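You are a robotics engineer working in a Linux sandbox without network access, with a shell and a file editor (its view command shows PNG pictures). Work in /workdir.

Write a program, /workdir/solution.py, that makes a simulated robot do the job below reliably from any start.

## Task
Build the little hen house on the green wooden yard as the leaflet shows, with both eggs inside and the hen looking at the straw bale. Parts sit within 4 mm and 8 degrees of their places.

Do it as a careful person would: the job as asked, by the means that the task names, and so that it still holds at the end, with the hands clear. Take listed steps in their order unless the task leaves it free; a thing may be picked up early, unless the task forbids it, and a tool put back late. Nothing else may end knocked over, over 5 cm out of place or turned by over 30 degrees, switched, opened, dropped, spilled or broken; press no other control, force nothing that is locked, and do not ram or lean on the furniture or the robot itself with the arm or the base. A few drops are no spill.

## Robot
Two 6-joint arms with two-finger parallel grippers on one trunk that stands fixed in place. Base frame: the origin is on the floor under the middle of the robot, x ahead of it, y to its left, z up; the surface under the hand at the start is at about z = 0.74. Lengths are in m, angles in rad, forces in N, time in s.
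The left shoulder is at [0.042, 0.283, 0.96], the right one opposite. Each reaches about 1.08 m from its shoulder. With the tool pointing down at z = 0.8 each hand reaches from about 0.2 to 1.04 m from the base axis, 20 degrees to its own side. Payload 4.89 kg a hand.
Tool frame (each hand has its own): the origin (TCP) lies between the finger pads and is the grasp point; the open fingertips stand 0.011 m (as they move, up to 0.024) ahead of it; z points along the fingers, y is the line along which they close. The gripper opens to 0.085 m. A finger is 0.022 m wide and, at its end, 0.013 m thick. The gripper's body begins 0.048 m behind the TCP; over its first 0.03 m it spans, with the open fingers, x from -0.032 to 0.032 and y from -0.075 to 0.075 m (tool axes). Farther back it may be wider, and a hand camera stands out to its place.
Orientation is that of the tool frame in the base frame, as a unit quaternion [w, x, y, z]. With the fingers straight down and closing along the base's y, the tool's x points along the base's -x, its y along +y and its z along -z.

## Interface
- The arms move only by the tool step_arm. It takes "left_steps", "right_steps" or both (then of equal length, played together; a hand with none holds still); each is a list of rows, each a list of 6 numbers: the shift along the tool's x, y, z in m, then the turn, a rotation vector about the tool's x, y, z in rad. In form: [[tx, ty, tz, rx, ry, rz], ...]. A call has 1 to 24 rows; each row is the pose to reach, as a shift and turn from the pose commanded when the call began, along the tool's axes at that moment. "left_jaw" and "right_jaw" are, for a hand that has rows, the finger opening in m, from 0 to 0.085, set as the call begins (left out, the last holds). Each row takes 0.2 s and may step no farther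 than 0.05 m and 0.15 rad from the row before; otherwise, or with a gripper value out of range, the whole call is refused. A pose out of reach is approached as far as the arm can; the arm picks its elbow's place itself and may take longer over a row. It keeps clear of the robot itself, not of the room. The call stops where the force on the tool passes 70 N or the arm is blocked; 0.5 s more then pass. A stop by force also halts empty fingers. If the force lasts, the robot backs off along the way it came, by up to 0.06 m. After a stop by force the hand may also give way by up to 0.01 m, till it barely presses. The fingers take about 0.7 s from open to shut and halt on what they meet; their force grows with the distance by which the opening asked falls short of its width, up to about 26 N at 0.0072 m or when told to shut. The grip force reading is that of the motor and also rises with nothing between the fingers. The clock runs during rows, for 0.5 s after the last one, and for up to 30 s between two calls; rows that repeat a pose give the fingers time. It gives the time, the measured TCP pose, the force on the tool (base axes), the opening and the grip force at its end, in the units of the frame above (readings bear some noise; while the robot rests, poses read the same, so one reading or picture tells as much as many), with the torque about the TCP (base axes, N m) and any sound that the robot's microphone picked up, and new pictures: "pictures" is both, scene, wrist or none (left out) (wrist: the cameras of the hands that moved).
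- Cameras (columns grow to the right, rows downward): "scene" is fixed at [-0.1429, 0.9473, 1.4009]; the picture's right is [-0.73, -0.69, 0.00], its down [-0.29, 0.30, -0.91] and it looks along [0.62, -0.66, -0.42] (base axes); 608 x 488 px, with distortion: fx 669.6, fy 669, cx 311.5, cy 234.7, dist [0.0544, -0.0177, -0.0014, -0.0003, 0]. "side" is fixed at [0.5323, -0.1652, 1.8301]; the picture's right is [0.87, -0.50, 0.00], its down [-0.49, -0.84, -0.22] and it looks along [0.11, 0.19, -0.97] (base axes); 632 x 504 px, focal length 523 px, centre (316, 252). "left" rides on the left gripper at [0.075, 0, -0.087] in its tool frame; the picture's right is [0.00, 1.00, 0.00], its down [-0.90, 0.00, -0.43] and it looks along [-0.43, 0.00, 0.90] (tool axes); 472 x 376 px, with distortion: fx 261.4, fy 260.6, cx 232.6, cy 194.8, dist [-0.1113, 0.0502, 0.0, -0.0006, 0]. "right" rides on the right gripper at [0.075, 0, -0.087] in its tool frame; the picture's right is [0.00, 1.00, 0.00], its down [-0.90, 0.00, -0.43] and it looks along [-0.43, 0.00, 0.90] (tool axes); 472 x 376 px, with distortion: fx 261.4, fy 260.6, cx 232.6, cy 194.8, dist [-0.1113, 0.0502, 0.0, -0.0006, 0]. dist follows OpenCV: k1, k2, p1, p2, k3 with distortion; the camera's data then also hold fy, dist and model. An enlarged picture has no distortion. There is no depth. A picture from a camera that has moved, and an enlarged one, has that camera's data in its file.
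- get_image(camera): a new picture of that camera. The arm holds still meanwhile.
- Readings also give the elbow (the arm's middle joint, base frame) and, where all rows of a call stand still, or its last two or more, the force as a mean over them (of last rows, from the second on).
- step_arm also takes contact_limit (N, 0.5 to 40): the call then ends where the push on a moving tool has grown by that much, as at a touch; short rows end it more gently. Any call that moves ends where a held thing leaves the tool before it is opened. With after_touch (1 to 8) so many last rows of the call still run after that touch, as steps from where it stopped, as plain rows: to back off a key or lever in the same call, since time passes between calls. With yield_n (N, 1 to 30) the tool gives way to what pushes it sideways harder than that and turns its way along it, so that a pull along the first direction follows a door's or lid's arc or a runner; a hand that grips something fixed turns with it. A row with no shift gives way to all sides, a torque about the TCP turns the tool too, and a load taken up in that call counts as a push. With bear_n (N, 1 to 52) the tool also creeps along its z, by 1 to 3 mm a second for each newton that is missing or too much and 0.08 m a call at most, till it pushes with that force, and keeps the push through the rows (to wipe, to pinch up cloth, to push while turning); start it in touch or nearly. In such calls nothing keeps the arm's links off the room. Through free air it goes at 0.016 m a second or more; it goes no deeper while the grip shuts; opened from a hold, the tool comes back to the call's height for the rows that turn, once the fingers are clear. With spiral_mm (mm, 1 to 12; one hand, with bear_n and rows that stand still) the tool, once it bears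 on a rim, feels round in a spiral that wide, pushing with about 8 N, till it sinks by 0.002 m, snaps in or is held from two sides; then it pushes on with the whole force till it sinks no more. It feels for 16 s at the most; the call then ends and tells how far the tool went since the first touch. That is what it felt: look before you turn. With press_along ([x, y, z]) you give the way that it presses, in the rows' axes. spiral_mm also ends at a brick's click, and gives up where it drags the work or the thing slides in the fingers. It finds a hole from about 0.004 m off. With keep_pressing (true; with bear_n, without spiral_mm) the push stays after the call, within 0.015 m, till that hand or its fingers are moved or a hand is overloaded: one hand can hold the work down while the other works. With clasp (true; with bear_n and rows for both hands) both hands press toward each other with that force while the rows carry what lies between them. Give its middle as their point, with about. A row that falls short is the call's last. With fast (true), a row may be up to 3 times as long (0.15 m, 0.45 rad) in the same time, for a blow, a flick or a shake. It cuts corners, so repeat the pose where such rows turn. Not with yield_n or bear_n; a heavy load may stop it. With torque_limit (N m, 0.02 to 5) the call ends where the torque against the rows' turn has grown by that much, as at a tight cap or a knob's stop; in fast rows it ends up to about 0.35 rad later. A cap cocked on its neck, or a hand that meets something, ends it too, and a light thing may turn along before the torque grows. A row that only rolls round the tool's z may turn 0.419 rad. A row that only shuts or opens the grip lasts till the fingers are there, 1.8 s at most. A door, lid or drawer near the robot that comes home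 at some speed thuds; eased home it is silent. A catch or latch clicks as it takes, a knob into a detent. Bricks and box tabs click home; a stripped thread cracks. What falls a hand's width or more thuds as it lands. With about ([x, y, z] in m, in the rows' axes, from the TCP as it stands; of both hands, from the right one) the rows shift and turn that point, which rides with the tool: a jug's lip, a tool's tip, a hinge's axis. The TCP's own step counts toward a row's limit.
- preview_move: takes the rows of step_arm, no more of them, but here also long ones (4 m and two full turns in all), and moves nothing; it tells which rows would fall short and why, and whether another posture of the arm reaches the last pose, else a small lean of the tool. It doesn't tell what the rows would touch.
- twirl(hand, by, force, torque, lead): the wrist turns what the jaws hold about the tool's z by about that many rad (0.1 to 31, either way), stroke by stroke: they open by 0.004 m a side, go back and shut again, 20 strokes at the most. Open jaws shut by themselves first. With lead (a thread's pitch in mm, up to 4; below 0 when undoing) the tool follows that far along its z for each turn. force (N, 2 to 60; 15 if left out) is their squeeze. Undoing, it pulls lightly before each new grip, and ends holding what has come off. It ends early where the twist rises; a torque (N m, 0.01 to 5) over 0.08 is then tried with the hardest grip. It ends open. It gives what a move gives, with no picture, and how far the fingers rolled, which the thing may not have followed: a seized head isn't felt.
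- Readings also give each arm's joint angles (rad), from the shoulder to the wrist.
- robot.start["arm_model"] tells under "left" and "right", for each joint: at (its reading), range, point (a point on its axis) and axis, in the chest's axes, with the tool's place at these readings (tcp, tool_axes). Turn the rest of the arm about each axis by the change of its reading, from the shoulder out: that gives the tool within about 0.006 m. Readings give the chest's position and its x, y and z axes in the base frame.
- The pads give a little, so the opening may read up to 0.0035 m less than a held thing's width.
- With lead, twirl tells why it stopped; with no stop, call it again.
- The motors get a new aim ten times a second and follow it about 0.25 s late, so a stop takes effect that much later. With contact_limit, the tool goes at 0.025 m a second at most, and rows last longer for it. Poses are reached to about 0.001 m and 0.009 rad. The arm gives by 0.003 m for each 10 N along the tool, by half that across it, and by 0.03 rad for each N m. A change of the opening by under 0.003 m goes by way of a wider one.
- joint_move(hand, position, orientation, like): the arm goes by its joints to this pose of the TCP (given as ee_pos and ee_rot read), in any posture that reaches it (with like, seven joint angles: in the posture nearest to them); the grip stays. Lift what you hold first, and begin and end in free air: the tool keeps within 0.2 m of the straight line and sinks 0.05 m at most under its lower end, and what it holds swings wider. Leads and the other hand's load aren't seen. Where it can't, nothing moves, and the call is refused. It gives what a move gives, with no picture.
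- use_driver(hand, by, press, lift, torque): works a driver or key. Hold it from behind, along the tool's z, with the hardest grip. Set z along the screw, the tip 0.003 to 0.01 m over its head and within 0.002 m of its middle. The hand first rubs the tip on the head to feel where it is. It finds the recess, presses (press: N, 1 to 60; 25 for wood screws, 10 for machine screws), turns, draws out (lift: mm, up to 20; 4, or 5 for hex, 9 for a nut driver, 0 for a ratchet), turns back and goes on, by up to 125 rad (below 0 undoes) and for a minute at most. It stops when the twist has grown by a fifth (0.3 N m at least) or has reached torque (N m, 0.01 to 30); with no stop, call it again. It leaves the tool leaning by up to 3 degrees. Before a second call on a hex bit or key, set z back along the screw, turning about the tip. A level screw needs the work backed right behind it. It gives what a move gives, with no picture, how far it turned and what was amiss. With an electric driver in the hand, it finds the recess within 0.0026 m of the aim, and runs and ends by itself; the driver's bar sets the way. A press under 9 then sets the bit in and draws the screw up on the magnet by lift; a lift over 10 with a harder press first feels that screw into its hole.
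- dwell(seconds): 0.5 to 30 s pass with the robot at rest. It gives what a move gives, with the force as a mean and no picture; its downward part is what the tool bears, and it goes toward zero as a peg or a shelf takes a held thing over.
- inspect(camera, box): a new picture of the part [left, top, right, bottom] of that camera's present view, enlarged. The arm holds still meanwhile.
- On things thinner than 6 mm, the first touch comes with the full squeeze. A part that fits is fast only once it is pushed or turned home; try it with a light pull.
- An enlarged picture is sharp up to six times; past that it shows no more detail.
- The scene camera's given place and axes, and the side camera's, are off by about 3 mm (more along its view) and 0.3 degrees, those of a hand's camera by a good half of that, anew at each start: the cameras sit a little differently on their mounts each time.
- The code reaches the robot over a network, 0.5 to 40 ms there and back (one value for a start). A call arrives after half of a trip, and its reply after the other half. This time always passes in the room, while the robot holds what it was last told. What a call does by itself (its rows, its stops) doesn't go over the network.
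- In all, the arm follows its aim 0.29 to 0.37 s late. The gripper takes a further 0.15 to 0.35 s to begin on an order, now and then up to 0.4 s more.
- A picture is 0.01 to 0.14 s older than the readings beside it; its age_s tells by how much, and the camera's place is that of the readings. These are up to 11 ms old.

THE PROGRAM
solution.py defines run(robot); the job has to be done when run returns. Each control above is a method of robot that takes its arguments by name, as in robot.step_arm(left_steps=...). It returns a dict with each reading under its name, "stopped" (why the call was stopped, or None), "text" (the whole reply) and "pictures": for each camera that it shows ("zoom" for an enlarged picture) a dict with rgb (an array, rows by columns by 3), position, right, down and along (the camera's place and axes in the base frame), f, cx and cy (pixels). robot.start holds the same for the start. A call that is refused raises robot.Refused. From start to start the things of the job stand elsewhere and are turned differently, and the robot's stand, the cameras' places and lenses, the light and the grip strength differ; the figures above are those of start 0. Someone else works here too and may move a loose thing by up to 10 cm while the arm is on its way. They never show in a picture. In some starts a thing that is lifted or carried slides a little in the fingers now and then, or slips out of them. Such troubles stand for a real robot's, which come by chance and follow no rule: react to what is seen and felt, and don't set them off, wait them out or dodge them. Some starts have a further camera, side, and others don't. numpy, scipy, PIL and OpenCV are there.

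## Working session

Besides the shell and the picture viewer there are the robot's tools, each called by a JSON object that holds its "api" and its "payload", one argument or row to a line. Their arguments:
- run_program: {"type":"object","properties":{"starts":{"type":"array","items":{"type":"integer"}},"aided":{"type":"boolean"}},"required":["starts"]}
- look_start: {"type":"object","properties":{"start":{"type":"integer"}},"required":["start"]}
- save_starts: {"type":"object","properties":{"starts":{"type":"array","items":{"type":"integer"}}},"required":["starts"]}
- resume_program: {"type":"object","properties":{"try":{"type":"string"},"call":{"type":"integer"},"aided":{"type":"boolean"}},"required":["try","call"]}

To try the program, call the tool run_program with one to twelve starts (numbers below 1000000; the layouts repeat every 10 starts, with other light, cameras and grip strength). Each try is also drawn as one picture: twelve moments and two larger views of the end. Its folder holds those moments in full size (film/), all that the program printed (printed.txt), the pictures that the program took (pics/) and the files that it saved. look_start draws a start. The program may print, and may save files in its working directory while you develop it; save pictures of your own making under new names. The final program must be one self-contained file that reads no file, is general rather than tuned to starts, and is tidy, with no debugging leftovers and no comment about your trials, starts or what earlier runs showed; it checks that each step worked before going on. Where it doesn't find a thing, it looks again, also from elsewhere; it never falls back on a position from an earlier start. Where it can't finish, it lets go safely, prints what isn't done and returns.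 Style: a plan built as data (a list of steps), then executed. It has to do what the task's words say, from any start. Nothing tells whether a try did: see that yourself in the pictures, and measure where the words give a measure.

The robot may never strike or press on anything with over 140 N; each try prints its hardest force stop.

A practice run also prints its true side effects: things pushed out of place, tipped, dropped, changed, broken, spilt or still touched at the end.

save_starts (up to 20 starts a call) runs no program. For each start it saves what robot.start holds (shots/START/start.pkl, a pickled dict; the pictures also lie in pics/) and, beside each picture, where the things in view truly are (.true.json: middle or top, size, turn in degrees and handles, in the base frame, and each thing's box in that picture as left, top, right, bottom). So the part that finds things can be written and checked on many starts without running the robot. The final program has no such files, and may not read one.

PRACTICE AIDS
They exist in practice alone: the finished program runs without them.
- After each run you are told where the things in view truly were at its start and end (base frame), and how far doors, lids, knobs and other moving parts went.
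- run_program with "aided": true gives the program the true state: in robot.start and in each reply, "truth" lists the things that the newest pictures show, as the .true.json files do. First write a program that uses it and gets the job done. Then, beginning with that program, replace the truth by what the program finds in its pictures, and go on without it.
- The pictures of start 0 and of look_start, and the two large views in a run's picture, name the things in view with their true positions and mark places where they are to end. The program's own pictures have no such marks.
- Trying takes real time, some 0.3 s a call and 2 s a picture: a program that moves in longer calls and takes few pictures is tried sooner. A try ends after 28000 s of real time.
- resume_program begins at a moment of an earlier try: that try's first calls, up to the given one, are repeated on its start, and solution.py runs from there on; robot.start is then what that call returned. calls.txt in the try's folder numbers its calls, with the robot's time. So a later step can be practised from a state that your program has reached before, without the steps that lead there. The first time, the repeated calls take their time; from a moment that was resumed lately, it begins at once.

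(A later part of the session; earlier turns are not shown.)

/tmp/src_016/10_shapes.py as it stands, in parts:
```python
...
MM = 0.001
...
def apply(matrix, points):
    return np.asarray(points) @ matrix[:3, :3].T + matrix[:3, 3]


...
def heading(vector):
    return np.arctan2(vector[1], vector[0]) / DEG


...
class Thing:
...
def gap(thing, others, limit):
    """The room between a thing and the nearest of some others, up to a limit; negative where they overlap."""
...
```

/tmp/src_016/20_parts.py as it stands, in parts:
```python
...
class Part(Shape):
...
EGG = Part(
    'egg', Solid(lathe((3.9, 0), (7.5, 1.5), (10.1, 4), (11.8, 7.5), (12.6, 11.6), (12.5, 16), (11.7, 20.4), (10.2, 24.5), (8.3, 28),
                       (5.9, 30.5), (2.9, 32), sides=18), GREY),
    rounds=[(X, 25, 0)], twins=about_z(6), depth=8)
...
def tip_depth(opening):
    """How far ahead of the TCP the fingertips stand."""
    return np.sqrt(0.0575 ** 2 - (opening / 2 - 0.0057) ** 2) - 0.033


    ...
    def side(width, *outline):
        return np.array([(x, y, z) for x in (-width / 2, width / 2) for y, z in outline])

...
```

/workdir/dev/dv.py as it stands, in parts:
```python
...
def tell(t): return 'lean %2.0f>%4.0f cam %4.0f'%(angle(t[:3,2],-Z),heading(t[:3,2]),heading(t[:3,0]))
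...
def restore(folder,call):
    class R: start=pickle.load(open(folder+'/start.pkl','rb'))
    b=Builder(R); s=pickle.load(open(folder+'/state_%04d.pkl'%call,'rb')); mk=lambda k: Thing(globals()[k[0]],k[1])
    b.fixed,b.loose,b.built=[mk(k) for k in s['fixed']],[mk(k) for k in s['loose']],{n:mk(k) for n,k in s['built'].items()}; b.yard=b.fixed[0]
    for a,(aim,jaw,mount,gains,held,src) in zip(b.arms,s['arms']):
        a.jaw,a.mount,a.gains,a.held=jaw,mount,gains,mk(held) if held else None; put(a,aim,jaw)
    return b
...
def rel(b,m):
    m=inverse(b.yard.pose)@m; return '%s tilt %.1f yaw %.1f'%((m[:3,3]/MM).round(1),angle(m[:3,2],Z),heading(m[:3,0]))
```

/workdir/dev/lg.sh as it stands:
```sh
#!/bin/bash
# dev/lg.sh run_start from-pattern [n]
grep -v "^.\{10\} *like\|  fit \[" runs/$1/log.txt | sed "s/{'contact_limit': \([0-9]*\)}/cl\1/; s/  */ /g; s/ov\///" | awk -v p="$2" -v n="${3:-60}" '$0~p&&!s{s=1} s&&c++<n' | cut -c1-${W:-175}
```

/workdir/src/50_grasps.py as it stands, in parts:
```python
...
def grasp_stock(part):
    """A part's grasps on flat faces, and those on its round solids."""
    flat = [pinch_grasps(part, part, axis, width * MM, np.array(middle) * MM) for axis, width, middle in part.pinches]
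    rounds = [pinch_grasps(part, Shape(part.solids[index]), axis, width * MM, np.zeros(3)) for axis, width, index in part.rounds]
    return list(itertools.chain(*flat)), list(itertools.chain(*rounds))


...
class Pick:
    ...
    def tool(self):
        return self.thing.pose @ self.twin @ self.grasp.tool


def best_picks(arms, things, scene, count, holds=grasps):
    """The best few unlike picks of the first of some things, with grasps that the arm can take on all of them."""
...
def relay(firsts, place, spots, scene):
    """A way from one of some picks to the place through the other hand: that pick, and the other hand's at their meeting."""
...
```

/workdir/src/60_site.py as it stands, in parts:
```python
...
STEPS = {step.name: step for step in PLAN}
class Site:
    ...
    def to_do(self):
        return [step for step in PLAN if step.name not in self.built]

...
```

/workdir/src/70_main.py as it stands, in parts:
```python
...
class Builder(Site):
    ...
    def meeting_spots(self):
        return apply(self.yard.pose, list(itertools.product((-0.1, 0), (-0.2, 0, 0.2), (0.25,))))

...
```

{"api": "run_program", "payload": {
  "starts": [70,71,72,73,74,75,76,77,78,79]
}}

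```text
start 70: the program ran to its end; ended at 2754 s after 1152 calls; force stops 0; side effects: none; picture: runs/017_start70/film.png
truly, at the start (base frame, m): grooved post middle [0.61, 0.202, 0.805], turned -90.0 degrees; grooved post middle [0.685, 0.202, 0.805], turned -90.0 degrees; grooved post middle [0.76, 0.202, 0.805], turned -90.0 degrees; grooved post middle [0.835, 0.202, 0.805], turned -90.0 degrees; plain wall middle [0.808, -0.235, 0.791], turned 0.0 degrees; window wall middle [0.808, -0.279, 0.791], turned 0.0 degrees; doorway wall middle [0.808, -0.323, 0.791], turned 0.0 degrees; window wall middle [0.808, -0.367, 0.791], turned 0.0 degrees; ceiling frame middle [0.669, 0.388, 0.753], turned 20.0 degrees; roof gable middle [0.808, -0.145, 0.786], turned 0.0 degrees; roof gable middle [0.808, -0.189, 0.786], turned 0.0 degrees; hen house roof middle [0.849, 0.422, 0.786], turned 92.0 degrees; weather vane middle [0.584, -0.122, 0.756], turned -77.0 degrees; nesting block middle [0.874, -0.067, 0.758], turned 94.0 degrees; wooden egg middle [0.68, -0.265, 0.776], turned -90.0 degrees; wooden egg middle [0.608, -0.265, 0.776], turned -90.0 degrees
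truly, at the end (base frame, m): grooved post middle [0.675, -0.035, 0.809], turned -90.0 degrees; grooved post middle [0.675, 0.085, 0.809], turned -90.0 degrees; grooved post middle [0.775, 0.085, 0.809], turned -90.0 degrees; grooved post middle [0.775, -0.035, 0.809], turned -90.0 degrees; plain wall middle [0.776, 0.025, 0.813], turned 90.0 degrees; window wall middle [0.726, 0.086, 0.813], turned 0.0 degrees; doorway wall middle [0.676, 0.026, 0.813], turned 90.0 degrees; window wall middle [0.726, -0.034, 0.813], turned 0.0 degrees; ceiling frame middle [0.725, 0.025, 0.859], turned -90.0 degrees; roof gable middle [0.775, 0.024, 0.884], turned 90.0 degrees; roof gable middle [0.675, 0.025, 0.884], turned 90.0 degrees; hen house roof middle [0.726, 0.025, 0.896], turned 90.0 degrees; weather vane middle [0.726, 0.024, 0.95], turned -90.0 degrees; nesting block middle [0.725, 0.025, 0.778], turned 90.0 degrees; wooden egg middle [0.725, 0.041, 0.797], turned -92.0 degrees; wooden egg middle [0.725, 0.008, 0.797], turned -92.0 degrees
DEV DROP nest
nest: the nest slipped out of the fingers
DEV DROP gable
back gable: the gable slipped out of the fingers
DEV DROP hen
hen: the hen slipped out of the fingers
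hen: the hen isn't to be seen
hen: the hen isn't to be seen
hen: the hen isn't to be seen
hen: the hen isn't to be seen
hen: the hen isn't to be seen
DEV SKIP hen
weather vane: the weather vane slipped out of the fingers
weather vane: the weather vane isn't where it was
All parts have been put in.
No longer to be seen: hen.

start 71: the program ran to its end; ended at 3464 s after 1405 calls; force stops 0; side effects: none; picture: runs/017_start71/film.png
truly, at the start (base frame, m): grooved post middle [0.66, 0.252, 0.805], turned -90.0 degrees; grooved post middle [0.735, 0.252, 0.805], turned -90.0 degrees; grooved post middle [0.81, 0.252, 0.805], turned -90.0 degrees; grooved post middle [0.885, 0.252, 0.805], turned -90.0 degrees; plain wall middle [0.858, -0.185, 0.791], turned 0.0 degrees; window wall middle [0.858, -0.229, 0.791], turned 0.0 degrees; doorway wall middle [0.858, -0.273, 0.791], turned 0.0 degrees; window wall middle [0.858, -0.317, 0.791], turned 0.0 degrees; ceiling frame middle [0.684, 0.44, 0.753], turned -27.0 degrees; roof gable middle [0.858, -0.095, 0.786], turned 0.0 degrees; roof gable middle [0.858, -0.139, 0.786], turned 0.0 degrees; hen house roof middle [0.925, 0.434, 0.786], turned -93.0 degrees; weather vane middle [0.603, -0.202, 0.765], turned -147.0 degrees; nesting block middle [0.787, -0.394, 0.75], turned 22.0 degrees; wooden egg middle [0.73, -0.215, 0.776], turned -90.0 degrees; wooden egg middle [0.658, -0.215, 0.776], turned -90.0 degrees
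truly, at the end (base frame, m): grooved post middle [0.724, 0.136, 0.809], turned -90.0 degrees; grooved post middle [0.725, 0.015, 0.809], turned -90.0 degrees; grooved post middle [0.825, 0.136, 0.809], turned -89.0 degrees; grooved post middle [0.825, 0.015, 0.809], turned -90.0 degrees; plain wall middle [0.825, 0.075, 0.813], turned 90.0 degrees; window wall middle [0.775, 0.135, 0.813], turned 0.0 degrees; doorway wall middle [0.724, 0.075, 0.813], turned 90.0 degrees; window wall middle [0.775, 0.015, 0.813], turned 0.0 degrees; ceiling frame middle [0.775, 0.075, 0.859], turned -90.0 degrees; roof gable middle [0.825, 0.076, 0.884], turned 90.0 degrees; roof gable middle [0.725, 0.075, 0.884], turned 90.0 degrees; hen house roof middle [0.775, 0.076, 0.896], turned -90.0 degrees; weather vane middle [0.775, 0.075, 0.95], turned -90.0 degrees; nesting block middle [0.774, 0.075, 0.778], turned 90.0 degrees; wooden egg middle [0.706, -0.124, 0.76], turned 89.0 degrees; wooden egg middle [0.774, 0.09, 0.797], turned -92.0 degrees
DEV DROP egg
left egg: the egg slipped out of the fingers
right egg: the egg was hemmed in
right egg: the egg was hemmed in
right egg: the egg was hemmed in
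right egg: the egg was hemmed in
right egg: the egg was hemmed in
right egg: the egg was hemmed in
DEV SKIP right egg
front left post: the front left post didn't go in
front left post: the left hand has no free way
front left post: the front left post didn't go in
front left post: the front left post won't go in
DEV DROP ceiling frame
ceiling frame: the ceiling frame slipped out of the fingers
DEV DROP weather vane
weather vane: the weather vane slipped out of the fingers
All parts have been put in.
No longer to be seen: right egg.

start 72: the program ran to its end; ended at 1974 s after 828 calls; force stops 0; side effects: none; picture: runs/017_start72/film.png
truly, at the start (base frame, m): grooved post middle [0.56, 0.302, 0.805], turned -90.0 degrees; grooved post middle [0.635, 0.302, 0.805], turned -90.0 degrees; grooved post middle [0.71, 0.302, 0.805], turned -90.0 degrees; grooved post middle [0.785, 0.302, 0.805], turned -90.0 degrees; plain wall middle [0.758, -0.135, 0.791], turned 0.0 degrees; window wall middle [0.758, -0.179, 0.791], turned 0.0 degrees; doorway wall middle [0.758, -0.223, 0.791], turned 0.0 degrees; window wall middle [0.758, -0.267, 0.791], turned 0.0 degrees; ceiling frame middle [0.572, 0.497, 0.753], turned 65.0 degrees; roof gable middle [0.758, -0.045, 0.786], turned 0.0 degrees; roof gable middle [0.758, -0.089, 0.786], turned 0.0 degrees; hen house roof middle [0.795, 0.533, 0.786], turned 14.0 degrees; weather vane middle [0.664, -0.214, 0.77], turned -92.0 degrees; nesting block middle [0.849, 0.058, 0.758], turned -140.0 degrees; wooden egg middle [0.63, -0.165, 0.776], turned -90.0 degrees; wooden egg middle [0.558, -0.165, 0.776], turned -90.0 degrees
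truly, at the end (base frame, m): grooved post middle [0.625, 0.065, 0.809], turned -90.0 degrees; grooved post middle [0.625, 0.185, 0.809], turned -90.0 degrees; grooved post middle [0.725, 0.185, 0.809], turned -90.0 degrees; grooved post middle [0.725, 0.065, 0.809], turned -90.0 degrees; plain wall middle [0.725, 0.125, 0.813], turned 90.0 degrees; window wall middle [0.675, 0.184, 0.813], turned 0.0 degrees; doorway wall middle [0.625, 0.125, 0.813], turned 91.0 degrees; window wall middle [0.675, 0.066, 0.813], turned 0.0 degrees; ceiling frame middle [0.675, 0.125, 0.859], turned 90.0 degrees; roof gable middle [0.725, 0.125, 0.884], turned -90.0 degrees; roof gable middle [0.625, 0.126, 0.884], turned -90.0 degrees; hen house roof middle [0.674, 0.125, 0.896], turned 89.0 degrees; weather vane middle [0.674, 0.125, 0.95], turned -91.0 degrees; nesting block middle [0.675, 0.125, 0.778], turned -90.0 degrees; wooden egg middle [0.675, 0.141, 0.797], turned -92.0 degrees; wooden egg middle [0.675, 0.109, 0.797], turned -89.0 degrees
nest: the nest slipped out of the fingers
DEV DROP post
back left post: the post slipped out of the fingers
DEV DROP roof
roof: the roof slipped out of the fingers
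DEV DROP straw bale
straw bale: the straw bale slipped out of the fingers
All parts have been put in.

start 73: the program ran to its end; ended at 2583 s after 1025 calls; force stops 0; side effects: none; picture: runs/017_start73/film.png
truly, at the start (base frame, m): grooved post middle [0.51, 0.302, 0.805], turned -90.0 degrees; grooved post middle [0.585, 0.302, 0.805], turned -90.0 degrees; grooved post middle [0.66, 0.302, 0.805], turned -90.0 degrees; grooved post middle [0.735, 0.302, 0.805], turned -90.0 degrees; plain wall middle [0.708, -0.135, 0.791], turned 0.0 degrees; window wall middle [0.708, -0.179, 0.791], turned 0.0 degrees; doorway wall middle [0.708, -0.223, 0.791], turned 0.0 degrees; window wall middle [0.708, -0.267, 0.791], turned 0.0 degrees; ceiling frame middle [0.538, 0.507, 0.753], turned 8.0 degrees; roof gable middle [0.708, -0.045, 0.786], turned 0.0 degrees; roof gable middle [0.708, -0.089, 0.786], turned 0.0 degrees; hen house roof middle [0.769, 0.485, 0.786], turned 56.0 degrees; weather vane middle [0.807, -0.261, 0.751], turned -133.0 degrees; nesting block middle [0.509, -0.344, 0.75], turned -160.0 degrees; wooden egg middle [0.58, -0.165, 0.776], turned -90.0 degrees; wooden egg middle [0.508, -0.165, 0.776], turned -90.0 degrees
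truly, at the end (base frame, m): grooved post middle [0.575, 0.065, 0.809], turned -90.0 degrees; grooved post middle [0.575, 0.186, 0.809], turned -90.0 degrees; grooved post middle [0.675, 0.186, 0.809], turned -90.0 degrees; grooved post middle [0.675, 0.066, 0.809], turned -90.0 degrees; plain wall middle [0.675, 0.126, 0.813], turned 90.0 degrees; window wall middle [0.625, 0.186, 0.813], turned 0.0 degrees; doorway wall middle [0.575, 0.125, 0.813], turned 90.0 degrees; window wall middle [0.625, 0.066, 0.813], turned 0.0 degrees; ceiling frame middle [0.626, 0.126, 0.859], turned -90.0 degrees; roof gable middle [0.676, 0.126, 0.884], turned -90.0 degrees; roof gable middle [0.576, 0.125, 0.884], turned -90.0 degrees; hen house roof middle [0.626, 0.125, 0.896], turned 90.0 degrees; weather vane middle [0.627, 0.125, 0.95], turned -89.0 degrees; nesting block middle [0.625, 0.126, 0.778], turned -90.0 degrees; wooden egg middle [0.625, 0.143, 0.797], turned -89.0 degrees; wooden egg middle [0.624, 0.11, 0.797], turned -110.0 degrees
DEV DROP egg
right egg: the egg slipped out of the fingers
DEV DROP doorway wall
front wall: the doorway wall slipped out of the fingers
DEV DROP gable
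front gable: the gable slipped out of the fingers
front gable: the fingers missed the gable
front gable: the gable was hemmed in
front gable: the left hand has no free way
weather vane: the weather vane was hemmed in
All parts have been put in.

start 74: the program ran to its end; ended at 2272 s after 924 calls; force stops 0; side effects: none; picture: runs/017_start74/film.png
truly, at the start (base frame, m): grooved post middle [0.61, 0.202, 0.805], turned -90.0 degrees; grooved post middle [0.685, 0.202, 0.805], turned -90.0 degrees; grooved post middle [0.76, 0.202, 0.805], turned -90.0 degrees; grooved post middle [0.835, 0.202, 0.805], turned -90.0 degrees; plain wall middle [0.808, -0.235, 0.791], turned 0.0 degrees; window wall middle [0.808, -0.279, 0.791], turned 0.0 degrees; doorway wall middle [0.808, -0.323, 0.791], turned 0.0 degrees; window wall middle [0.808, -0.367, 0.791], turned 0.0 degrees; ceiling frame middle [0.667, 0.339, 0.753], turned -95.0 degrees; roof gable middle [0.808, -0.145, 0.786], turned 0.0 degrees; roof gable middle [0.808, -0.189, 0.786], turned 0.0 degrees; hen house roof middle [0.841, 0.403, 0.786], turned 96.0 degrees; weather vane middle [0.908, -0.366, 0.751], turned -151.0 degrees; nesting block middle [0.676, -0.151, 0.758], turned 134.0 degrees; wooden egg middle [0.68, -0.265, 0.776], turned -90.0 degrees; wooden egg middle [0.608, -0.265, 0.776], turned -90.0 degrees
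truly, at the end (base frame, m): grooved post middle [0.675, -0.035, 0.809], turned -90.0 degrees; grooved post middle [0.675, 0.085, 0.809], turned -90.0 degrees; grooved post middle [0.775, 0.085, 0.809], turned -90.0 degrees; grooved post middle [0.775, -0.035, 0.809], turned -90.0 degrees; plain wall middle [0.774, 0.025, 0.813], turned 90.0 degrees; window wall middle [0.725, 0.085, 0.813], turned 0.0 degrees; doorway wall middle [0.675, 0.025, 0.813], turned 90.0 degrees; window wall middle [0.724, -0.035, 0.813], turned 0.0 degrees; ceiling frame middle [0.724, 0.025, 0.859], turned -90.0 degrees; roof gable middle [0.774, 0.026, 0.884], turned 90.0 degrees; roof gable middle [0.674, 0.026, 0.884], turned 89.0 degrees; hen house roof middle [0.724, 0.026, 0.896], turned 90.0 degrees; weather vane middle [0.725, 0.025, 0.95], turned -90.0 degrees; nesting block middle [0.725, 0.025, 0.778], turned 90.0 degrees; wooden egg middle [0.725, 0.042, 0.797], turned -88.0 degrees; wooden egg middle [0.725, 0.009, 0.797], turned -91.0 degrees
DEV DROP post
front right post: the post slipped out of the fingers
DEV DROP window wall
left wall: the window wall slipped out of the fingers
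ceiling frame: the fingers missed the ceiling frame
DEV DROP hen
hen: the hen slipped out of the fingers
weather vane: the weather vane was hemmed in
All parts have been put in.

start 75: the program ran to its end; ended at 2819 s after 1151 calls; force stops 0; side effects: none; picture: runs/017_start75/film.png
truly, at the start (base frame, m): grooved post middle [0.71, 0.152, 0.805], turned -90.0 degrees; grooved post middle [0.785, 0.152, 0.805], turned -90.0 degrees; grooved post middle [0.86, 0.152, 0.805], turned -90.0 degrees; grooved post middle [0.935, 0.152, 0.805], turned -90.0 degrees; plain wall middle [0.908, -0.285, 0.791], turned 0.0 degrees; window wall middle [0.908, -0.329, 0.791], turned 0.0 degrees; doorway wall middle [0.908, -0.373, 0.791], turned 0.0 degrees; window wall middle [0.908, -0.417, 0.791], turned 0.0 degrees; ceiling frame middle [0.73, 0.344, 0.753], turned 75.0 degrees; roof gable middle [0.908, -0.195, 0.786], turned 0.0 degrees; roof gable middle [0.908, -0.239, 0.786], turned 0.0 degrees; hen house roof middle [0.958, 0.312, 0.786], turned -169.0 degrees; weather vane middle [0.816, -0.451, 0.749], turned 128.0 degrees; nesting block middle [0.78, -0.22, 0.758], turned -90.0 degrees; wooden egg middle [0.78, -0.315, 0.776], turned -90.0 degrees; wooden egg middle [0.708, -0.315, 0.776], turned -90.0 degrees
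truly, at the end (base frame, m): grooved post middle [0.775, -0.085, 0.809], turned -90.0 degrees; grooved post middle [0.775, 0.035, 0.809], turned -91.0 degrees; grooved post middle [0.875, 0.035, 0.809], turned -90.0 degrees; grooved post middle [0.875, -0.085, 0.809], turned -90.0 degrees; plain wall middle [0.875, -0.025, 0.813], turned 90.0 degrees; window wall middle [0.826, 0.036, 0.813], turned 0.0 degrees; doorway wall middle [0.774, -0.025, 0.813], turned 90.0 degrees; window wall middle [0.825, -0.085, 0.813], turned 0.0 degrees; ceiling frame middle [0.825, -0.024, 0.859], turned 90.0 degrees; roof gable middle [0.875, -0.024, 0.884], turned 90.0 degrees; roof gable middle [0.775, -0.025, 0.884], turned 90.0 degrees; hen house roof middle [0.825, -0.024, 0.896], turned -90.0 degrees; weather vane middle [0.825, -0.024, 0.95], turned -90.0 degrees; nesting block middle [0.825, -0.025, 0.778], turned -90.0 degrees; wooden egg middle [0.825, -0.009, 0.797], turned -90.0 degrees; wooden egg middle [0.825, -0.041, 0.797], turned -73.0 degrees
DEV DROP nest
nest: the nest slipped out of the fingers
DEV DROP gable
back gable: the gable slipped out of the fingers
DEV DROP hen
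hen: the hen slipped out of the fingers
hen: the hen slipped out of the fingers
hen: the hen was hemmed in
hen: the hen was hemmed in
hen: the hen was hemmed in
hen: the hen was hemmed in
DEV SKIP hen
weather vane: the weather vane was hemmed in
weather vane: the weather vane slipped out of the fingers
All parts have been put in.
No longer to be seen: hen.

start 76: the program ran to its end; ended at 3068 s after 1135 calls; force stops 0; side effects: none; picture: runs/017_start76/film.png
truly, at the start (base frame, m): grooved post middle [0.56, 0.252, 0.805], turned -90.0 degrees; grooved post middle [0.635, 0.252, 0.805], turned -90.0 degrees; grooved post middle [0.71, 0.252, 0.805], turned -90.0 degrees; grooved post middle [0.785, 0.252, 0.805], turned -90.0 degrees; plain wall middle [0.758, -0.184, 0.791], turned 0.0 degrees; window wall middle [0.758, -0.228, 0.791], turned 0.0 degrees; doorway wall middle [0.758, -0.272, 0.791], turned 0.0 degrees; window wall middle [0.758, -0.316, 0.791], turned 0.0 degrees; ceiling frame middle [0.593, 0.431, 0.753], turned -73.0 degrees; roof gable middle [0.758, -0.095, 0.786], turned 0.0 degrees; roof gable middle [0.758, -0.139, 0.786], turned 0.0 degrees; hen house roof middle [0.804, 0.442, 0.786], turned 16.0 degrees; weather vane middle [0.598, -0.156, 0.756], turned -68.0 degrees; nesting block middle [0.858, 0.007, 0.757], turned 59.0 degrees; wooden egg middle [0.63, -0.215, 0.776], turned -90.0 degrees; wooden egg middle [0.558, -0.215, 0.776], turned -90.0 degrees
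truly, at the end (base frame, m): grooved post middle [0.625, 0.014, 0.809], turned -90.0 degrees; grooved post middle [0.625, 0.135, 0.809], turned -90.0 degrees; grooved post middle [0.724, 0.135, 0.809], turned -90.0 degrees; grooved post middle [0.725, 0.015, 0.809], turned -89.0 degrees; plain wall middle [0.724, 0.075, 0.813], turned 90.0 degrees; window wall middle [0.675, 0.136, 0.813], turned 0.0 degrees; doorway wall middle [0.624, 0.075, 0.813], turned 90.0 degrees; window wall middle [0.674, 0.015, 0.813], turned 0.0 degrees; ceiling frame middle [0.675, 0.075, 0.859], turned -90.0 degrees; roof gable middle [0.725, 0.075, 0.884], turned 90.0 degrees; roof gable middle [0.625, 0.075, 0.884], turned 91.0 degrees; hen house roof middle [0.675, 0.075, 0.896], turned 90.0 degrees; weather vane middle [0.675, 0.075, 0.95], turned -90.0 degrees; nesting block middle [0.674, 0.074, 0.778], turned 90.0 degrees; wooden egg middle [0.644, -0.086, 0.76], turned 86.0 degrees; wooden egg middle [0.675, 0.09, 0.797], turned -93.0 degrees
DEV DROP egg
left egg: the egg slipped out of the fingers
right egg: the egg was hemmed in
right egg: the egg was hemmed in
right egg: the egg was hemmed in
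right egg: the egg was hemmed in
right egg: the egg was hemmed in
right egg: the egg was hemmed in
DEV SKIP right egg
DEV DROP ceiling frame
ceiling frame: the ceiling frame slipped out of the fingers
DEV DROP weather vane
weather vane: the weather vane slipped out of the fingers
All parts have been put in.
No longer to be seen: right egg.

start 77: the program ran to its end; ended at 1985 s after 879 calls; force stops 0; side effects: none; picture: runs/017_start77/film.png
truly, at the start (base frame, m): grooved post middle [0.71, 0.102, 0.805], turned -90.0 degrees; grooved post middle [0.785, 0.102, 0.805], turned -90.0 degrees; grooved post middle [0.86, 0.102, 0.805], turned -90.0 degrees; grooved post middle [0.935, 0.102, 0.805], turned -90.0 degrees; plain wall middle [0.908, -0.335, 0.791], turned 0.0 degrees; window wall middle [0.908, -0.379, 0.791], turned 0.0 degrees; doorway wall middle [0.908, -0.423, 0.791], turned 0.0 degrees; window wall middle [0.908, -0.467, 0.791], turned 0.0 degrees; ceiling frame middle [0.746, 0.289, 0.753], turned 92.0 degrees; roof gable middle [0.908, -0.245, 0.786], turned 0.0 degrees; roof gable middle [0.908, -0.289, 0.786], turned 0.0 degrees; hen house roof middle [0.954, 0.313, 0.786], turned 65.0 degrees; weather vane middle [0.748, -0.304, 0.756], turned -75.0 degrees; nesting block middle [0.777, -0.546, 0.75], turned -95.0 degrees; wooden egg middle [0.78, -0.365, 0.776], turned -90.0 degrees; wooden egg middle [0.708, -0.365, 0.776], turned -90.0 degrees
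truly, at the end (base frame, m): grooved post middle [0.775, -0.135, 0.809], turned -90.0 degrees; grooved post middle [0.775, -0.015, 0.809], turned -90.0 degrees; grooved post middle [0.875, -0.015, 0.809], turned -90.0 degrees; grooved post middle [0.875, -0.135, 0.809], turned 0.0 degrees; plain wall middle [0.874, -0.074, 0.813], turned 90.0 degrees; window wall middle [0.824, -0.014, 0.813], turned 0.0 degrees; doorway wall middle [0.774, -0.075, 0.813], turned 90.0 degrees; window wall middle [0.824, -0.134, 0.813], turned 0.0 degrees; ceiling frame middle [0.825, -0.076, 0.859], turned 90.0 degrees; roof gable middle [0.875, -0.075, 0.884], turned 90.0 degrees; roof gable middle [0.775, -0.075, 0.884], turned 90.0 degrees; hen house roof middle [0.825, -0.075, 0.896], turned 90.0 degrees; weather vane middle [0.825, -0.076, 0.95], turned -90.0 degrees; nesting block middle [0.825, -0.075, 0.778], turned -90.0 degrees; wooden egg middle [0.824, -0.059, 0.797], turned -91.0 degrees; wooden egg middle [0.825, -0.092, 0.797], turned -92.0 degrees
DEV DROP post
back left post: the post slipped out of the fingers
DEV DROP roof
roof: the roof slipped out of the fingers
DEV DROP straw bale
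straw bale: the straw bale slipped out of the fingers
All parts have been put in.

start 78: the program ran to its end; ended at 3535 s after 1352 calls; force stops 0; side effects: house egg1 on the floor; picture: runs/017_start78/film.png
truly, at the start (base frame, m): grooved post middle [0.61, 0.102, 0.805], turned -90.0 degrees; grooved post middle [0.685, 0.102, 0.805], turned -90.0 degrees; grooved post middle [0.76, 0.102, 0.805], turned -90.0 degrees; grooved post middle [0.835, 0.102, 0.805], turned -90.0 degrees; plain wall middle [0.808, -0.335, 0.791], turned 0.0 degrees; window wall middle [0.808, -0.379, 0.791], turned 0.0 degrees; doorway wall middle [0.808, -0.423, 0.791], turned 0.0 degrees; window wall middle [0.808, -0.467, 0.791], turned 0.0 degrees; ceiling frame middle [0.638, 0.245, 0.753], turned -90.0 degrees; roof gable middle [0.808, -0.245, 0.786], turned 0.0 degrees; roof gable middle [0.808, -0.289, 0.786], turned 0.0 degrees; hen house roof middle [0.865, 0.274, 0.789], turned -70.0 degrees; weather vane middle [0.832, -0.179, 0.756], turned -75.0 degrees; nesting block middle [0.932, -0.152, 0.75], turned -78.0 degrees; wooden egg middle [0.68, -0.365, 0.776], turned -90.0 degrees; wooden egg middle [0.608, -0.365, 0.776], turned -90.0 degrees
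truly, at the end (base frame, m): grooved post middle [0.675, -0.135, 0.809], turned -90.0 degrees; grooved post middle [0.675, -0.015, 0.809], turned -90.0 degrees; grooved post middle [0.775, -0.015, 0.809], turned -90.0 degrees; grooved post middle [0.775, -0.135, 0.809], turned -90.0 degrees; plain wall middle [0.775, -0.075, 0.813], turned 90.0 degrees; window wall middle [0.725, -0.015, 0.813], turned 0.0 degrees; doorway wall middle [0.675, -0.075, 0.813], turned 91.0 degrees; window wall middle [0.726, -0.135, 0.813], turned 0.0 degrees; ceiling frame middle [0.725, -0.076, 0.859], turned -90.0 degrees; roof gable middle [0.775, -0.076, 0.884], turned 90.0 degrees; roof gable middle [0.652, 0.276, 0.75], turned -4.0 degrees; hen house roof middle [0.725, -0.076, 0.896], turned -90.0 degrees; weather vane middle [0.724, -0.076, 0.95], turned -90.0 degrees; nesting block middle [0.725, -0.075, 0.778], turned -90.0 degrees; wooden egg middle [0.724, -0.059, 0.797], turned -94.0 degrees; wooden egg middle [-0.446, -0.353, 0.012], turned -91.0 degrees
DEV DROP egg
right egg: the egg slipped out of the fingers
right egg: the egg isn't to be seen
right egg: the egg isn't to be seen
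right egg: the egg isn't to be seen
right egg: the egg isn't to be seen
right egg: the egg isn't to be seen
DEV SKIP right egg
DEV DROP doorway wall
front wall: the doorway wall slipped out of the fingers
DEV DROP gable
front gable: the gable slipped out of the fingers
front gable: the gable slipped out of the fingers
front gable: the gable was hemmed in
front gable: the fingers missed the gable
front gable: the gable was hemmed in
front gable: the fingers missed the gable
DEV SKIP front gable
All parts have been put in.
No longer to be seen: front gable, right egg.

start 79: the program ran to its end; ended at 3118 s after 1237 calls; force stops 0; side effects: none; picture: runs/017_start79/film.png
truly, at the start (base frame, m): grooved post middle [0.56, 0.302, 0.805], turned -90.0 degrees; grooved post middle [0.635, 0.302, 0.805], turned -90.0 degrees; grooved post middle [0.71, 0.302, 0.805], turned -90.0 degrees; grooved post middle [0.785, 0.302, 0.805], turned -90.0 degrees; plain wall middle [0.758, -0.135, 0.791], turned 0.0 degrees; window wall middle [0.758, -0.179, 0.791], turned 0.0 degrees; doorway wall middle [0.758, -0.223, 0.791], turned 0.0 degrees; window wall middle [0.758, -0.267, 0.791], turned 0.0 degrees; ceiling frame middle [0.588, 0.445, 0.753], turned -90.0 degrees; roof gable middle [0.758, -0.045, 0.786], turned 0.0 degrees; roof gable middle [0.758, -0.089, 0.786], turned 0.0 degrees; hen house roof middle [0.798, 0.446, 0.79], turned 99.0 degrees; weather vane middle [0.506, -0.264, 0.765], turned -45.0 degrees; nesting block middle [0.517, -0.09, 0.758], turned -95.0 degrees; wooden egg middle [0.63, -0.165, 0.776], turned -90.0 degrees; wooden egg middle [0.558, -0.165, 0.776], turned -90.0 degrees
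truly, at the end (base frame, m): grooved post middle [0.601, 0.283, 0.775], turned -118.0 degrees; grooved post middle [0.625, 0.185, 0.809], turned -90.0 degrees; grooved post middle [0.725, 0.185, 0.809], turned -90.0 degrees; grooved post middle [0.725, 0.065, 0.809], turned -90.0 degrees; plain wall middle [0.725, 0.126, 0.813], turned 90.0 degrees; window wall middle [0.675, 0.185, 0.813], turned 0.0 degrees; doorway wall middle [0.625, 0.125, 0.813], turned 90.0 degrees; window wall middle [0.675, 0.066, 0.813], turned 0.0 degrees; ceiling frame middle [0.675, 0.126, 0.859], turned -90.0 degrees; roof gable middle [0.725, 0.126, 0.884], turned -90.0 degrees; roof gable middle [0.625, 0.125, 0.884], turned -90.0 degrees; hen house roof middle [0.676, 0.126, 0.896], turned 90.0 degrees; weather vane middle [0.676, 0.126, 0.95], turned -90.0 degrees; nesting block middle [0.675, 0.125, 0.778], turned -90.0 degrees; wooden egg middle [0.674, 0.14, 0.797], turned -89.0 degrees; wooden egg middle [0.674, 0.109, 0.797], turned -92.0 degrees
DEV DROP post
front right post: the post slipped out of the fingers
front right post: the post isn't to be seen
front right post: the post isn't to be seen
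front right post: the post isn't to be seen
front right post: the post isn't to be seen
front right post: the post isn't to be seen
DEV SKIP front right post
DEV DROP window wall
left wall: the window wall slipped out of the fingers
right wall: the place for the window wall has moved
front wall: the place for the doorway wall has moved
ceiling frame: the place for the ceiling frame has moved
DEV DROP hen
hen: the hen slipped out of the fingers
All parts have been put in.
No longer to be seen: front right post.
```

```bash
cd /workdir; for r in runs/017_*; do echo $r $(tail -1 $r/log.txt); done; W=200 dev/lg.sh 017_start71 "DEV DROP egg" 52
```

```text
runs/017_start70 2754/ 577 yard [724.94 24.71 774.18] real 4333 calls 1152 MB 209
runs/017_start71 3464/ 828 yard [774.59 75.47 773.86] real 5578 calls 1405 MB 212
runs/017_start72 1974/ 432 yard [674.69 124.89 773.93] real 3227 calls 828 MB 215
runs/017_start73 2583/ 653 yard [624.73 125.74 773.94] real 4325 calls 1025 MB 219
runs/017_start74 2272/ 540 yard [724.65 24.83 773.77] real 3745 calls 924 MB 212
runs/017_start75 2819/ 665 yard [824.99 -25.05 773.75] real 4559 calls 1151 MB 211
runs/017_start76 3068/ 939 yard [674.13 74.89 773.96] real 5115 calls 1135 MB 211
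runs/017_start77 1985/ 394 yard [824.69 -75.22 773.9 ] real 3171 calls 879 MB 215
runs/017_start78 3535/1161 yard [724.86 -75.14 773.62] real 5738 calls 1352 MB 221
runs/017_start79 3118/ 774 yard [674.85 124.92 773.85] real 5063 calls 1237 MB 215
 498/ 163 DEV DROP egg [ -46.4 -291.1 47.7] tilt 0.7 yaw 0.8
 501/ 163 TROUBLE the egg slipped out of the fingers
 501/ 163 recover 
 502/ 163 follow_yard 
 526/ 168 find_lost 
 556/ 173 find egg
 556/ 180 rated [('egg', 146, 0.66), ('egg', 104, 0.56), ('egg', 90, 0.52), ('egg', -31, 0.12), ('egg', -33, 0.2)] [ -67.6 -142.5 -12.4] tilt 93.0 yaw -67.2 038_r_egg
 556/ 180 rated [('egg', 2, 0.32), ('egg', -5, 0.18)] [ -46. -289.9 -15.7] tilt 3.4 yaw 0.4 039_r_egg
 589/ 188 rated [('egg', 65, 0.65), ('egg', 63, 0.61), ('egg', 41, 0.55), ('egg', -24, 0.13), ('egg', -38, 0.07)] [ -66.2 -141.9 -11. ] tilt 99.9 yaw -64.5 040_r_egg
 589/ 189 rated [('egg', 65, 0.66), ('egg', 33, 0.47), ('egg', 30, 0.48)] [ -66.3 -141.9 -11. ] tilt 99.6 yaw -72.4 041_r_egg
 589/ 189 find -> True
 589/ 189 review 
 619/ 192 measure nest share 0.75 w 543 moved [-0.13 0.07 0.12] [-0.07 0.09 -0.09] [-0.2 -0.4 -6.2] tilt 0.3 yaw -0.0 042_nest
 619/ 192 build ======== left egg call 197
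 619/ 194 pick_up right cost 99(44) w 25 tip [-0. -0. 11.] lean 0>-149 cam -90
 632/ 195 measure egg share 0.82 w 29 moved [0.32 0.16 0.11] [-0.12 -0.05 -0.19] [-117.1 -289.8 -14.7] tilt 0.5 yaw -0.3 043_egg
 637/ 195 reach r off aim [ 1.03 0.29 -0.17]
 647/ 195 move r cl20 tip [-116.3 -290. 14.1] tilt 0.7 yaw -0.1 F [-0.3, 0.7, -0.1] w 25.3 
 647/ 195 pick_up -> width 25.3
 656/ 195 move r cl15 tip [-1.9 14.9 34.5] tilt 0.2 yaw -0.1 F [0.0, 0.7, 0.3] w 24.6 
 660/ 197 measure egg share 0.56 w 29 moved [ 0.49 -0.04 0.63] [-1.02 -0.71 -2.48] [-2.2 14.6 33.8] tilt 1.3 yaw 2.3 044_egg
 660/ 197 insert lean 1>-31 cam -92
 665/ 197 move r cl3 tip [ 1.3 14.7 15.5] tilt 0.1 yaw 0.2 F [0.9, 0.9, -0.7] w 24.6 
 676/ 197 move r cl3 tip [-1.5 14. 9.5] tilt 0.1 yaw 0.2 F [-0.1, -0.4, -0.6] w 24.6 
 677/ 197 move r cl6 tip [-1.5 14. 9.5] tilt 0.1 yaw 0.2 F [0.0, 0.2, 0.7] w 24.6 
 678/ 197 move r cl6 tip [-0.6 14.8 5.6] tilt 0.1 yaw 0.2 F [0.6, 0.9, 1.8] w 24.6 
 678/ 197 insert -> True
 682/ 198 measure egg share 0.67 w 38 moved [ 0.39 -0.03 0.39] [ 0.75 -0.37 0.4 ] [-0.1 15. 6. ] tilt 0.9 yaw 0.6 046_egg
 682/ 198 build ======== right egg call 235
 682/ 205 pick_up right cost 62(30) w 32 tip [ 7. 6. 18.] lean 0>79 cam 90
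 705/ 206 measure egg share 0.56 w 13 moved [0.07 0.16 0.27] [-0.43 0.59 -2.44] [ -66.4 -141.1 -10.5] tilt 100.6 yaw -84.1 047_egg
 711/ 206 reach r off aim [-0.38 -0.45 -0.2 ]
 714/ 206 move r cl20 tip [ -66.2 -142.1 16.5] tilt 100.6 yaw -84.1 F [-0.2, -0.2, 0.2] w 31.3 
 714/ 206 pick_up -> width 31.3
 714/ 206 put_aside 
 718/ 206 move r cl15 tip [ -65.5 -185.6 20.4] tilt 100.6 yaw -84.1 F [0.1, 0.2, 0.4] w 31.3 
 721/ 206 move r cl3 tip [ -65.7 -186.1 -11.5] tilt 100.6 yaw -84.1 F [-0.6, 0.6, 1.4] w 31.8 CONTACT
 725/ 206 TROUBLE the egg was hemmed in
 725/ 206 recover 
 725/ 206 follow_yard 
 750/ 210 find_lost 
 777/ 215 find egg
 777/ 222 rated [('egg', -36, 0.07), ('egg', -36, 0.1), ('egg', -37, 0.18), ('egg', -37, 0.02), ('egg', -40, 0.09)] [-237.2 -141.6 -22.3] tilt 85.1 yaw 162.0 049_r_egg
 777/ 222 rated [('egg', 174, 0.75)] [ -65.2 -188.3 -12.2] tilt 95.7 yaw -73.5 050_r_egg
 802/ 229 rated [('egg', 79, 0.66), ('egg', 71, 0.63), ('egg', -10, 0.18), ('egg', -12, 0.15)] [ -64.6 -187.9 -12.2] tilt 96.9 yaw -51.8 051_r_egg
 802/ 229 rated [('egg', 80, 0.67)] [ -64.6 -187.8 -12.2] tilt 96.9 yaw -75.6 052_r_egg
 802/ 229 find -> True
 802/ 229 review 
 828/ 233 measure egg share 0.72 w 69 moved [ 0.24 -0.08 0. ] [-0.42 0.92 0.58] [-0.1 14.8 6. ] tilt 0.7 yaw 1.1 053_egg
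 828/ 234 measure nest share 0.76 w 440 moved [0.29 0.18 0.14] [-0.21 0.06 -0. ] [-0. -0.4 -6.1] tilt 0.3 yaw -0.0 054_nest
 828/ 234 build ======== right egg call 282
 828/ 262 pick_up right cost 51(28) w 25 tip [6. 3. 7.] lean 0>43 cam -150
```

```bash
cd /workdir && cat > dev/t16.py <<'E'
exec(open('/workdir/dev/dv.py').read())
cv2.setNumThreads(1)
b=restore('/workdir/runs/'+sys.argv[1],int(sys.argv[2])); step=b.to_do[0] if len(sys.argv)<4 else STEPS[sys.argv[3]]
place=Thing(step.part,b.place(step))
def show(p,t=None): return '%s cost %.0f(%.0f) w %.0f tip %s z %s %s'%(p.arm.side[0],p.cost,p.grasp.cost,p.grasp.width/MM,(apply(p.grasp.tool,(0,0,tip_depth(p.grasp.width)))/MM).round(),p.grasp.tool[:3,2].round(2),tell(p.tool))
for thing in [t for t in b.loose if t.shape is step.part]:
    print(step.name,rel(b,thing.pose),'gap %.1f'%(gap(thing,[t for t in b.scene if t is not thing],.01)/MM)); t0=time.process_time()
    for tag,things,n in (('direct',[thing,place],1),('pick',[thing],8),('place',[place],8)):
        for p in best_picks(b.arms,things,b.scene,n): print(' ',tag,show(p))
    print('  cpu',time.process_time()-t0)
    firsts=best_picks(b.arms,[thing],b.scene,8); r=relay(firsts,place,b.meeting_spots(),b.scene)
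    print('  relay',r and [show(p) for p in r],time.process_time()-t0)
E
(python3 dev/t16.py 017_start71 282 > /tmp/a.txt 2>&1 &); python3 dev/t16.py 017_start71 235; sleep 10; cat /tmp/a.txt
```

```text
right egg [ -66.2 -141.9  -11. ] tilt 99.9 yaw -80.6 gap -0.4
  place l cost 74(44) w 25 tip [-0. -0. 11.] z [-0. -0. -1.] lean  0> 150 cam   90
  place l cost 74(44) w 25 tip [-0. -0. 11.] z [-0. -0. -1.] lean  0> 150 cam   90
  place r cost 76(44) w 25 tip [-0. -0. 11.] z [-0. -0. -1.] lean  0> 150 cam  -90
  place r cost 76(44) w 25 tip [-0. -0. 11.] z [-0. -0. -1.] lean  0> 150 cam  -90
  place l cost 84(53) w 25 tip [ 0.  8. 11.] z [-0. -0. -1.] lean  0> 150 cam   90
  place l cost 84(54) w 25 tip [-0. -8. 11.] z [-0. -0. -1.] lean  0> 150 cam   90
  place l cost 84(53) w 25 tip [ 0.  8. 11.] z [-0. -0. -1.] lean  0> 150 cam   90
  place l cost 84(54) w 25 tip [-0. -8. 11.] z [-0. -0. -1.] lean  0> 150 cam   90
  cpu 16.682522222
  relay None 21.238760604
```

```bash
cd /workdir && sleep 15; cat /tmp/a.txt; cat > /tmp/t.py <<'E'
exec(open('/workdir/dev/dv.py').read())
fl,ro=grasp_stock(EGG)
print(len(ro))
import collections
d=collections.defaultdict(list)
for g in ro: d[round(heading(g.tool[[2,1],2]))].append(g)
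for k in sorted(d):
    if k<0: continue
    gs=sorted(d[k],key=lambda g:g.cost)
    print(k,len(gs),[(round(g.cost),tuple((apply(g.tool,(0,0,tip_depth(g.width)))/MM).round().astype(int)[1:].tolist())) for g in gs[:16:2]])
E
python3 /tmp/t.py
```

```text
right egg [ -64.6 -187.8  -12.2] tilt 96.9 yaw -75.6 gap -0.9
  pick r cost 65(40) w 25 tip [ 3.  2. 15.] z [0.84 0.48 0.26] lean  8>  27 cam -153
  pick r cost 65(40) w 25 tip [-3. -2. 15.] z [-0.84 -0.48  0.26] lean  8>  27 cam -153
  pick l cost 70(40) w 25 tip [ 3.  2. 15.] z [0.84 0.48 0.26] lean  8>  27 cam -153
  pick l cost 70(40) w 25 tip [-3. -2. 15.] z [-0.84 -0.48  0.26] lean  8>  27 cam -153
  pick l cost 72(40) w 25 tip [ 3.  2. 15.] z [0.84 0.48 0.26] lean  8>  27 cam   27
  pick l cost 72(40) w 25 tip [-3. -2. 15.] z [-0.84 -0.48  0.26] lean  8>  27 cam   27
  pick r cost 72(40) w 25 tip [ 3.  2. 16.] z [0.75 0.43 0.5 ] lean 23>  27 cam -153
  pick r cost 72(40) w 25 tip [-3. -2. 16.] z [-0.75 -0.43  0.5 ] lean 23>  27 cam -153
  place l cost 75(44) w 25 tip [-0. -0. 11.] z [-0. -0. -1.] lean  0> 140 cam   90
  place l cost 75(44) w 25 tip [-0. -0. 11.] z [-0. -0. -1.] lean  0> 140 cam   90
  place r cost 76(44) w 25 tip [-0. -0. 11.] z [-0. -0. -1.] lean  0> 140 cam  -90
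  place r cost 76(44) w 25 tip [-0. -0. 11.] z [-0. -0. -1.] lean  0> 140 cam  -90
  place l cost 84(53) w 25 tip [ 0.  8. 11.] z [-0. -0. -1.] lean  0> 140 cam   90
  place l cost 84(54) w 25 tip [-0. -8. 11.] z [-0. -0. -1.] lean  0> 140 cam   90
  place l cost 84(53) w 25 tip [ 0.  8. 11.] z [-0. -0. -1.] lean  0> 140 cam   90
  place l cost 84(54) w 25 tip [-0. -8. 11.] z [-0. -0. -1.] lean  0> 140 cam   90
  cpu 14.066443273
  relay None 41.575339762999995
1660
0 70 [(40, (0, 22)), (40, (0, 26)), (41, (0, 19)), (44, (4, 22)), (44, (4, 26)), (44, (-4, 22)), (44, (-4, 26)), (45, (4, 19))]
15 70 [(40, (1, 18)), (40, (2, 21)), (40, (3, 25)), (43, (1, 16)), (44, (-2, 19)), (44, (-2, 22)), (44, (-1, 26)), (44, (5, 17))]
30 78 [(40, (3, 18)), (40, (4, 21)), (40, (6, 24)), (42, (2, 16)), (44, (-1, 20)), (44, (1, 23)), (44, (3, 26)), (44, (6, 16))]
45 68 [(40, (3, 16)), (40, (4, 18)), (40, (6, 20)), (44, (6, 14)), (44, (7, 15)), (44, (9, 17)), (44, (0, 19)), (44, (1, 21))]
60 68 [(40, (3, 16)), (40, (5, 17)), (40, (8, 18)), (44, (5, 12)), (44, (7, 13)), (44, (10, 15)), (44, (1, 19)), (44, (3, 20))]
75 68 [(40, (4, 15)), (40, (6, 15)), (40, (9, 16)), (44, (5, 11)), (44, (7, 11)), (44, (10, 12)), (44, (3, 18)), (44, (5, 19))]
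90 60 [(40, (4, 14)), (40, (6, 14)), (40, (9, 14)), (44, (4, 10)), (44, (6, 10)), (44, (9, 10)), (44, (4, 18)), (44, (6, 18))]
105 70 [(40, (4, 12)), (40, (6, 12)), (40, (9, 11)), (43, (2, 13)), (44, (3, 9)), (44, (5, 8)), (44, (8, 7)), (44, (5, 16))]
120 70 [(40, (4, 11)), (40, (5, 10)), (40, (8, 9)), (44, (2, 8)), (44, (3, 7)), (44, (6, 5)), (44, (6, 15)), (44, (7, 14))]
135 68 [(40, (3, 11)), (40, (4, 9)), (40, (6, 7)), (44, (0, 8)), (44, (1, 6)), (44, (4, 4)), (44, (6, 13)), (44, (7, 12))]
150 70 [(40, (3, 9)), (40, (4, 6)), (40, (6, 3)), (42, (2, 10)), (44, (6, 11)), (44, (7, 8)), (44, (9, 5)), (44, (-1, 7))]
165 70 [(40, (1, 9)), (40, (2, 6)), (40, (3, 2)), (43, (1, 11)), (44, (5, 10)), (44, (6, 7)), (44, (7, 3)), (44, (-3, 8))]
```

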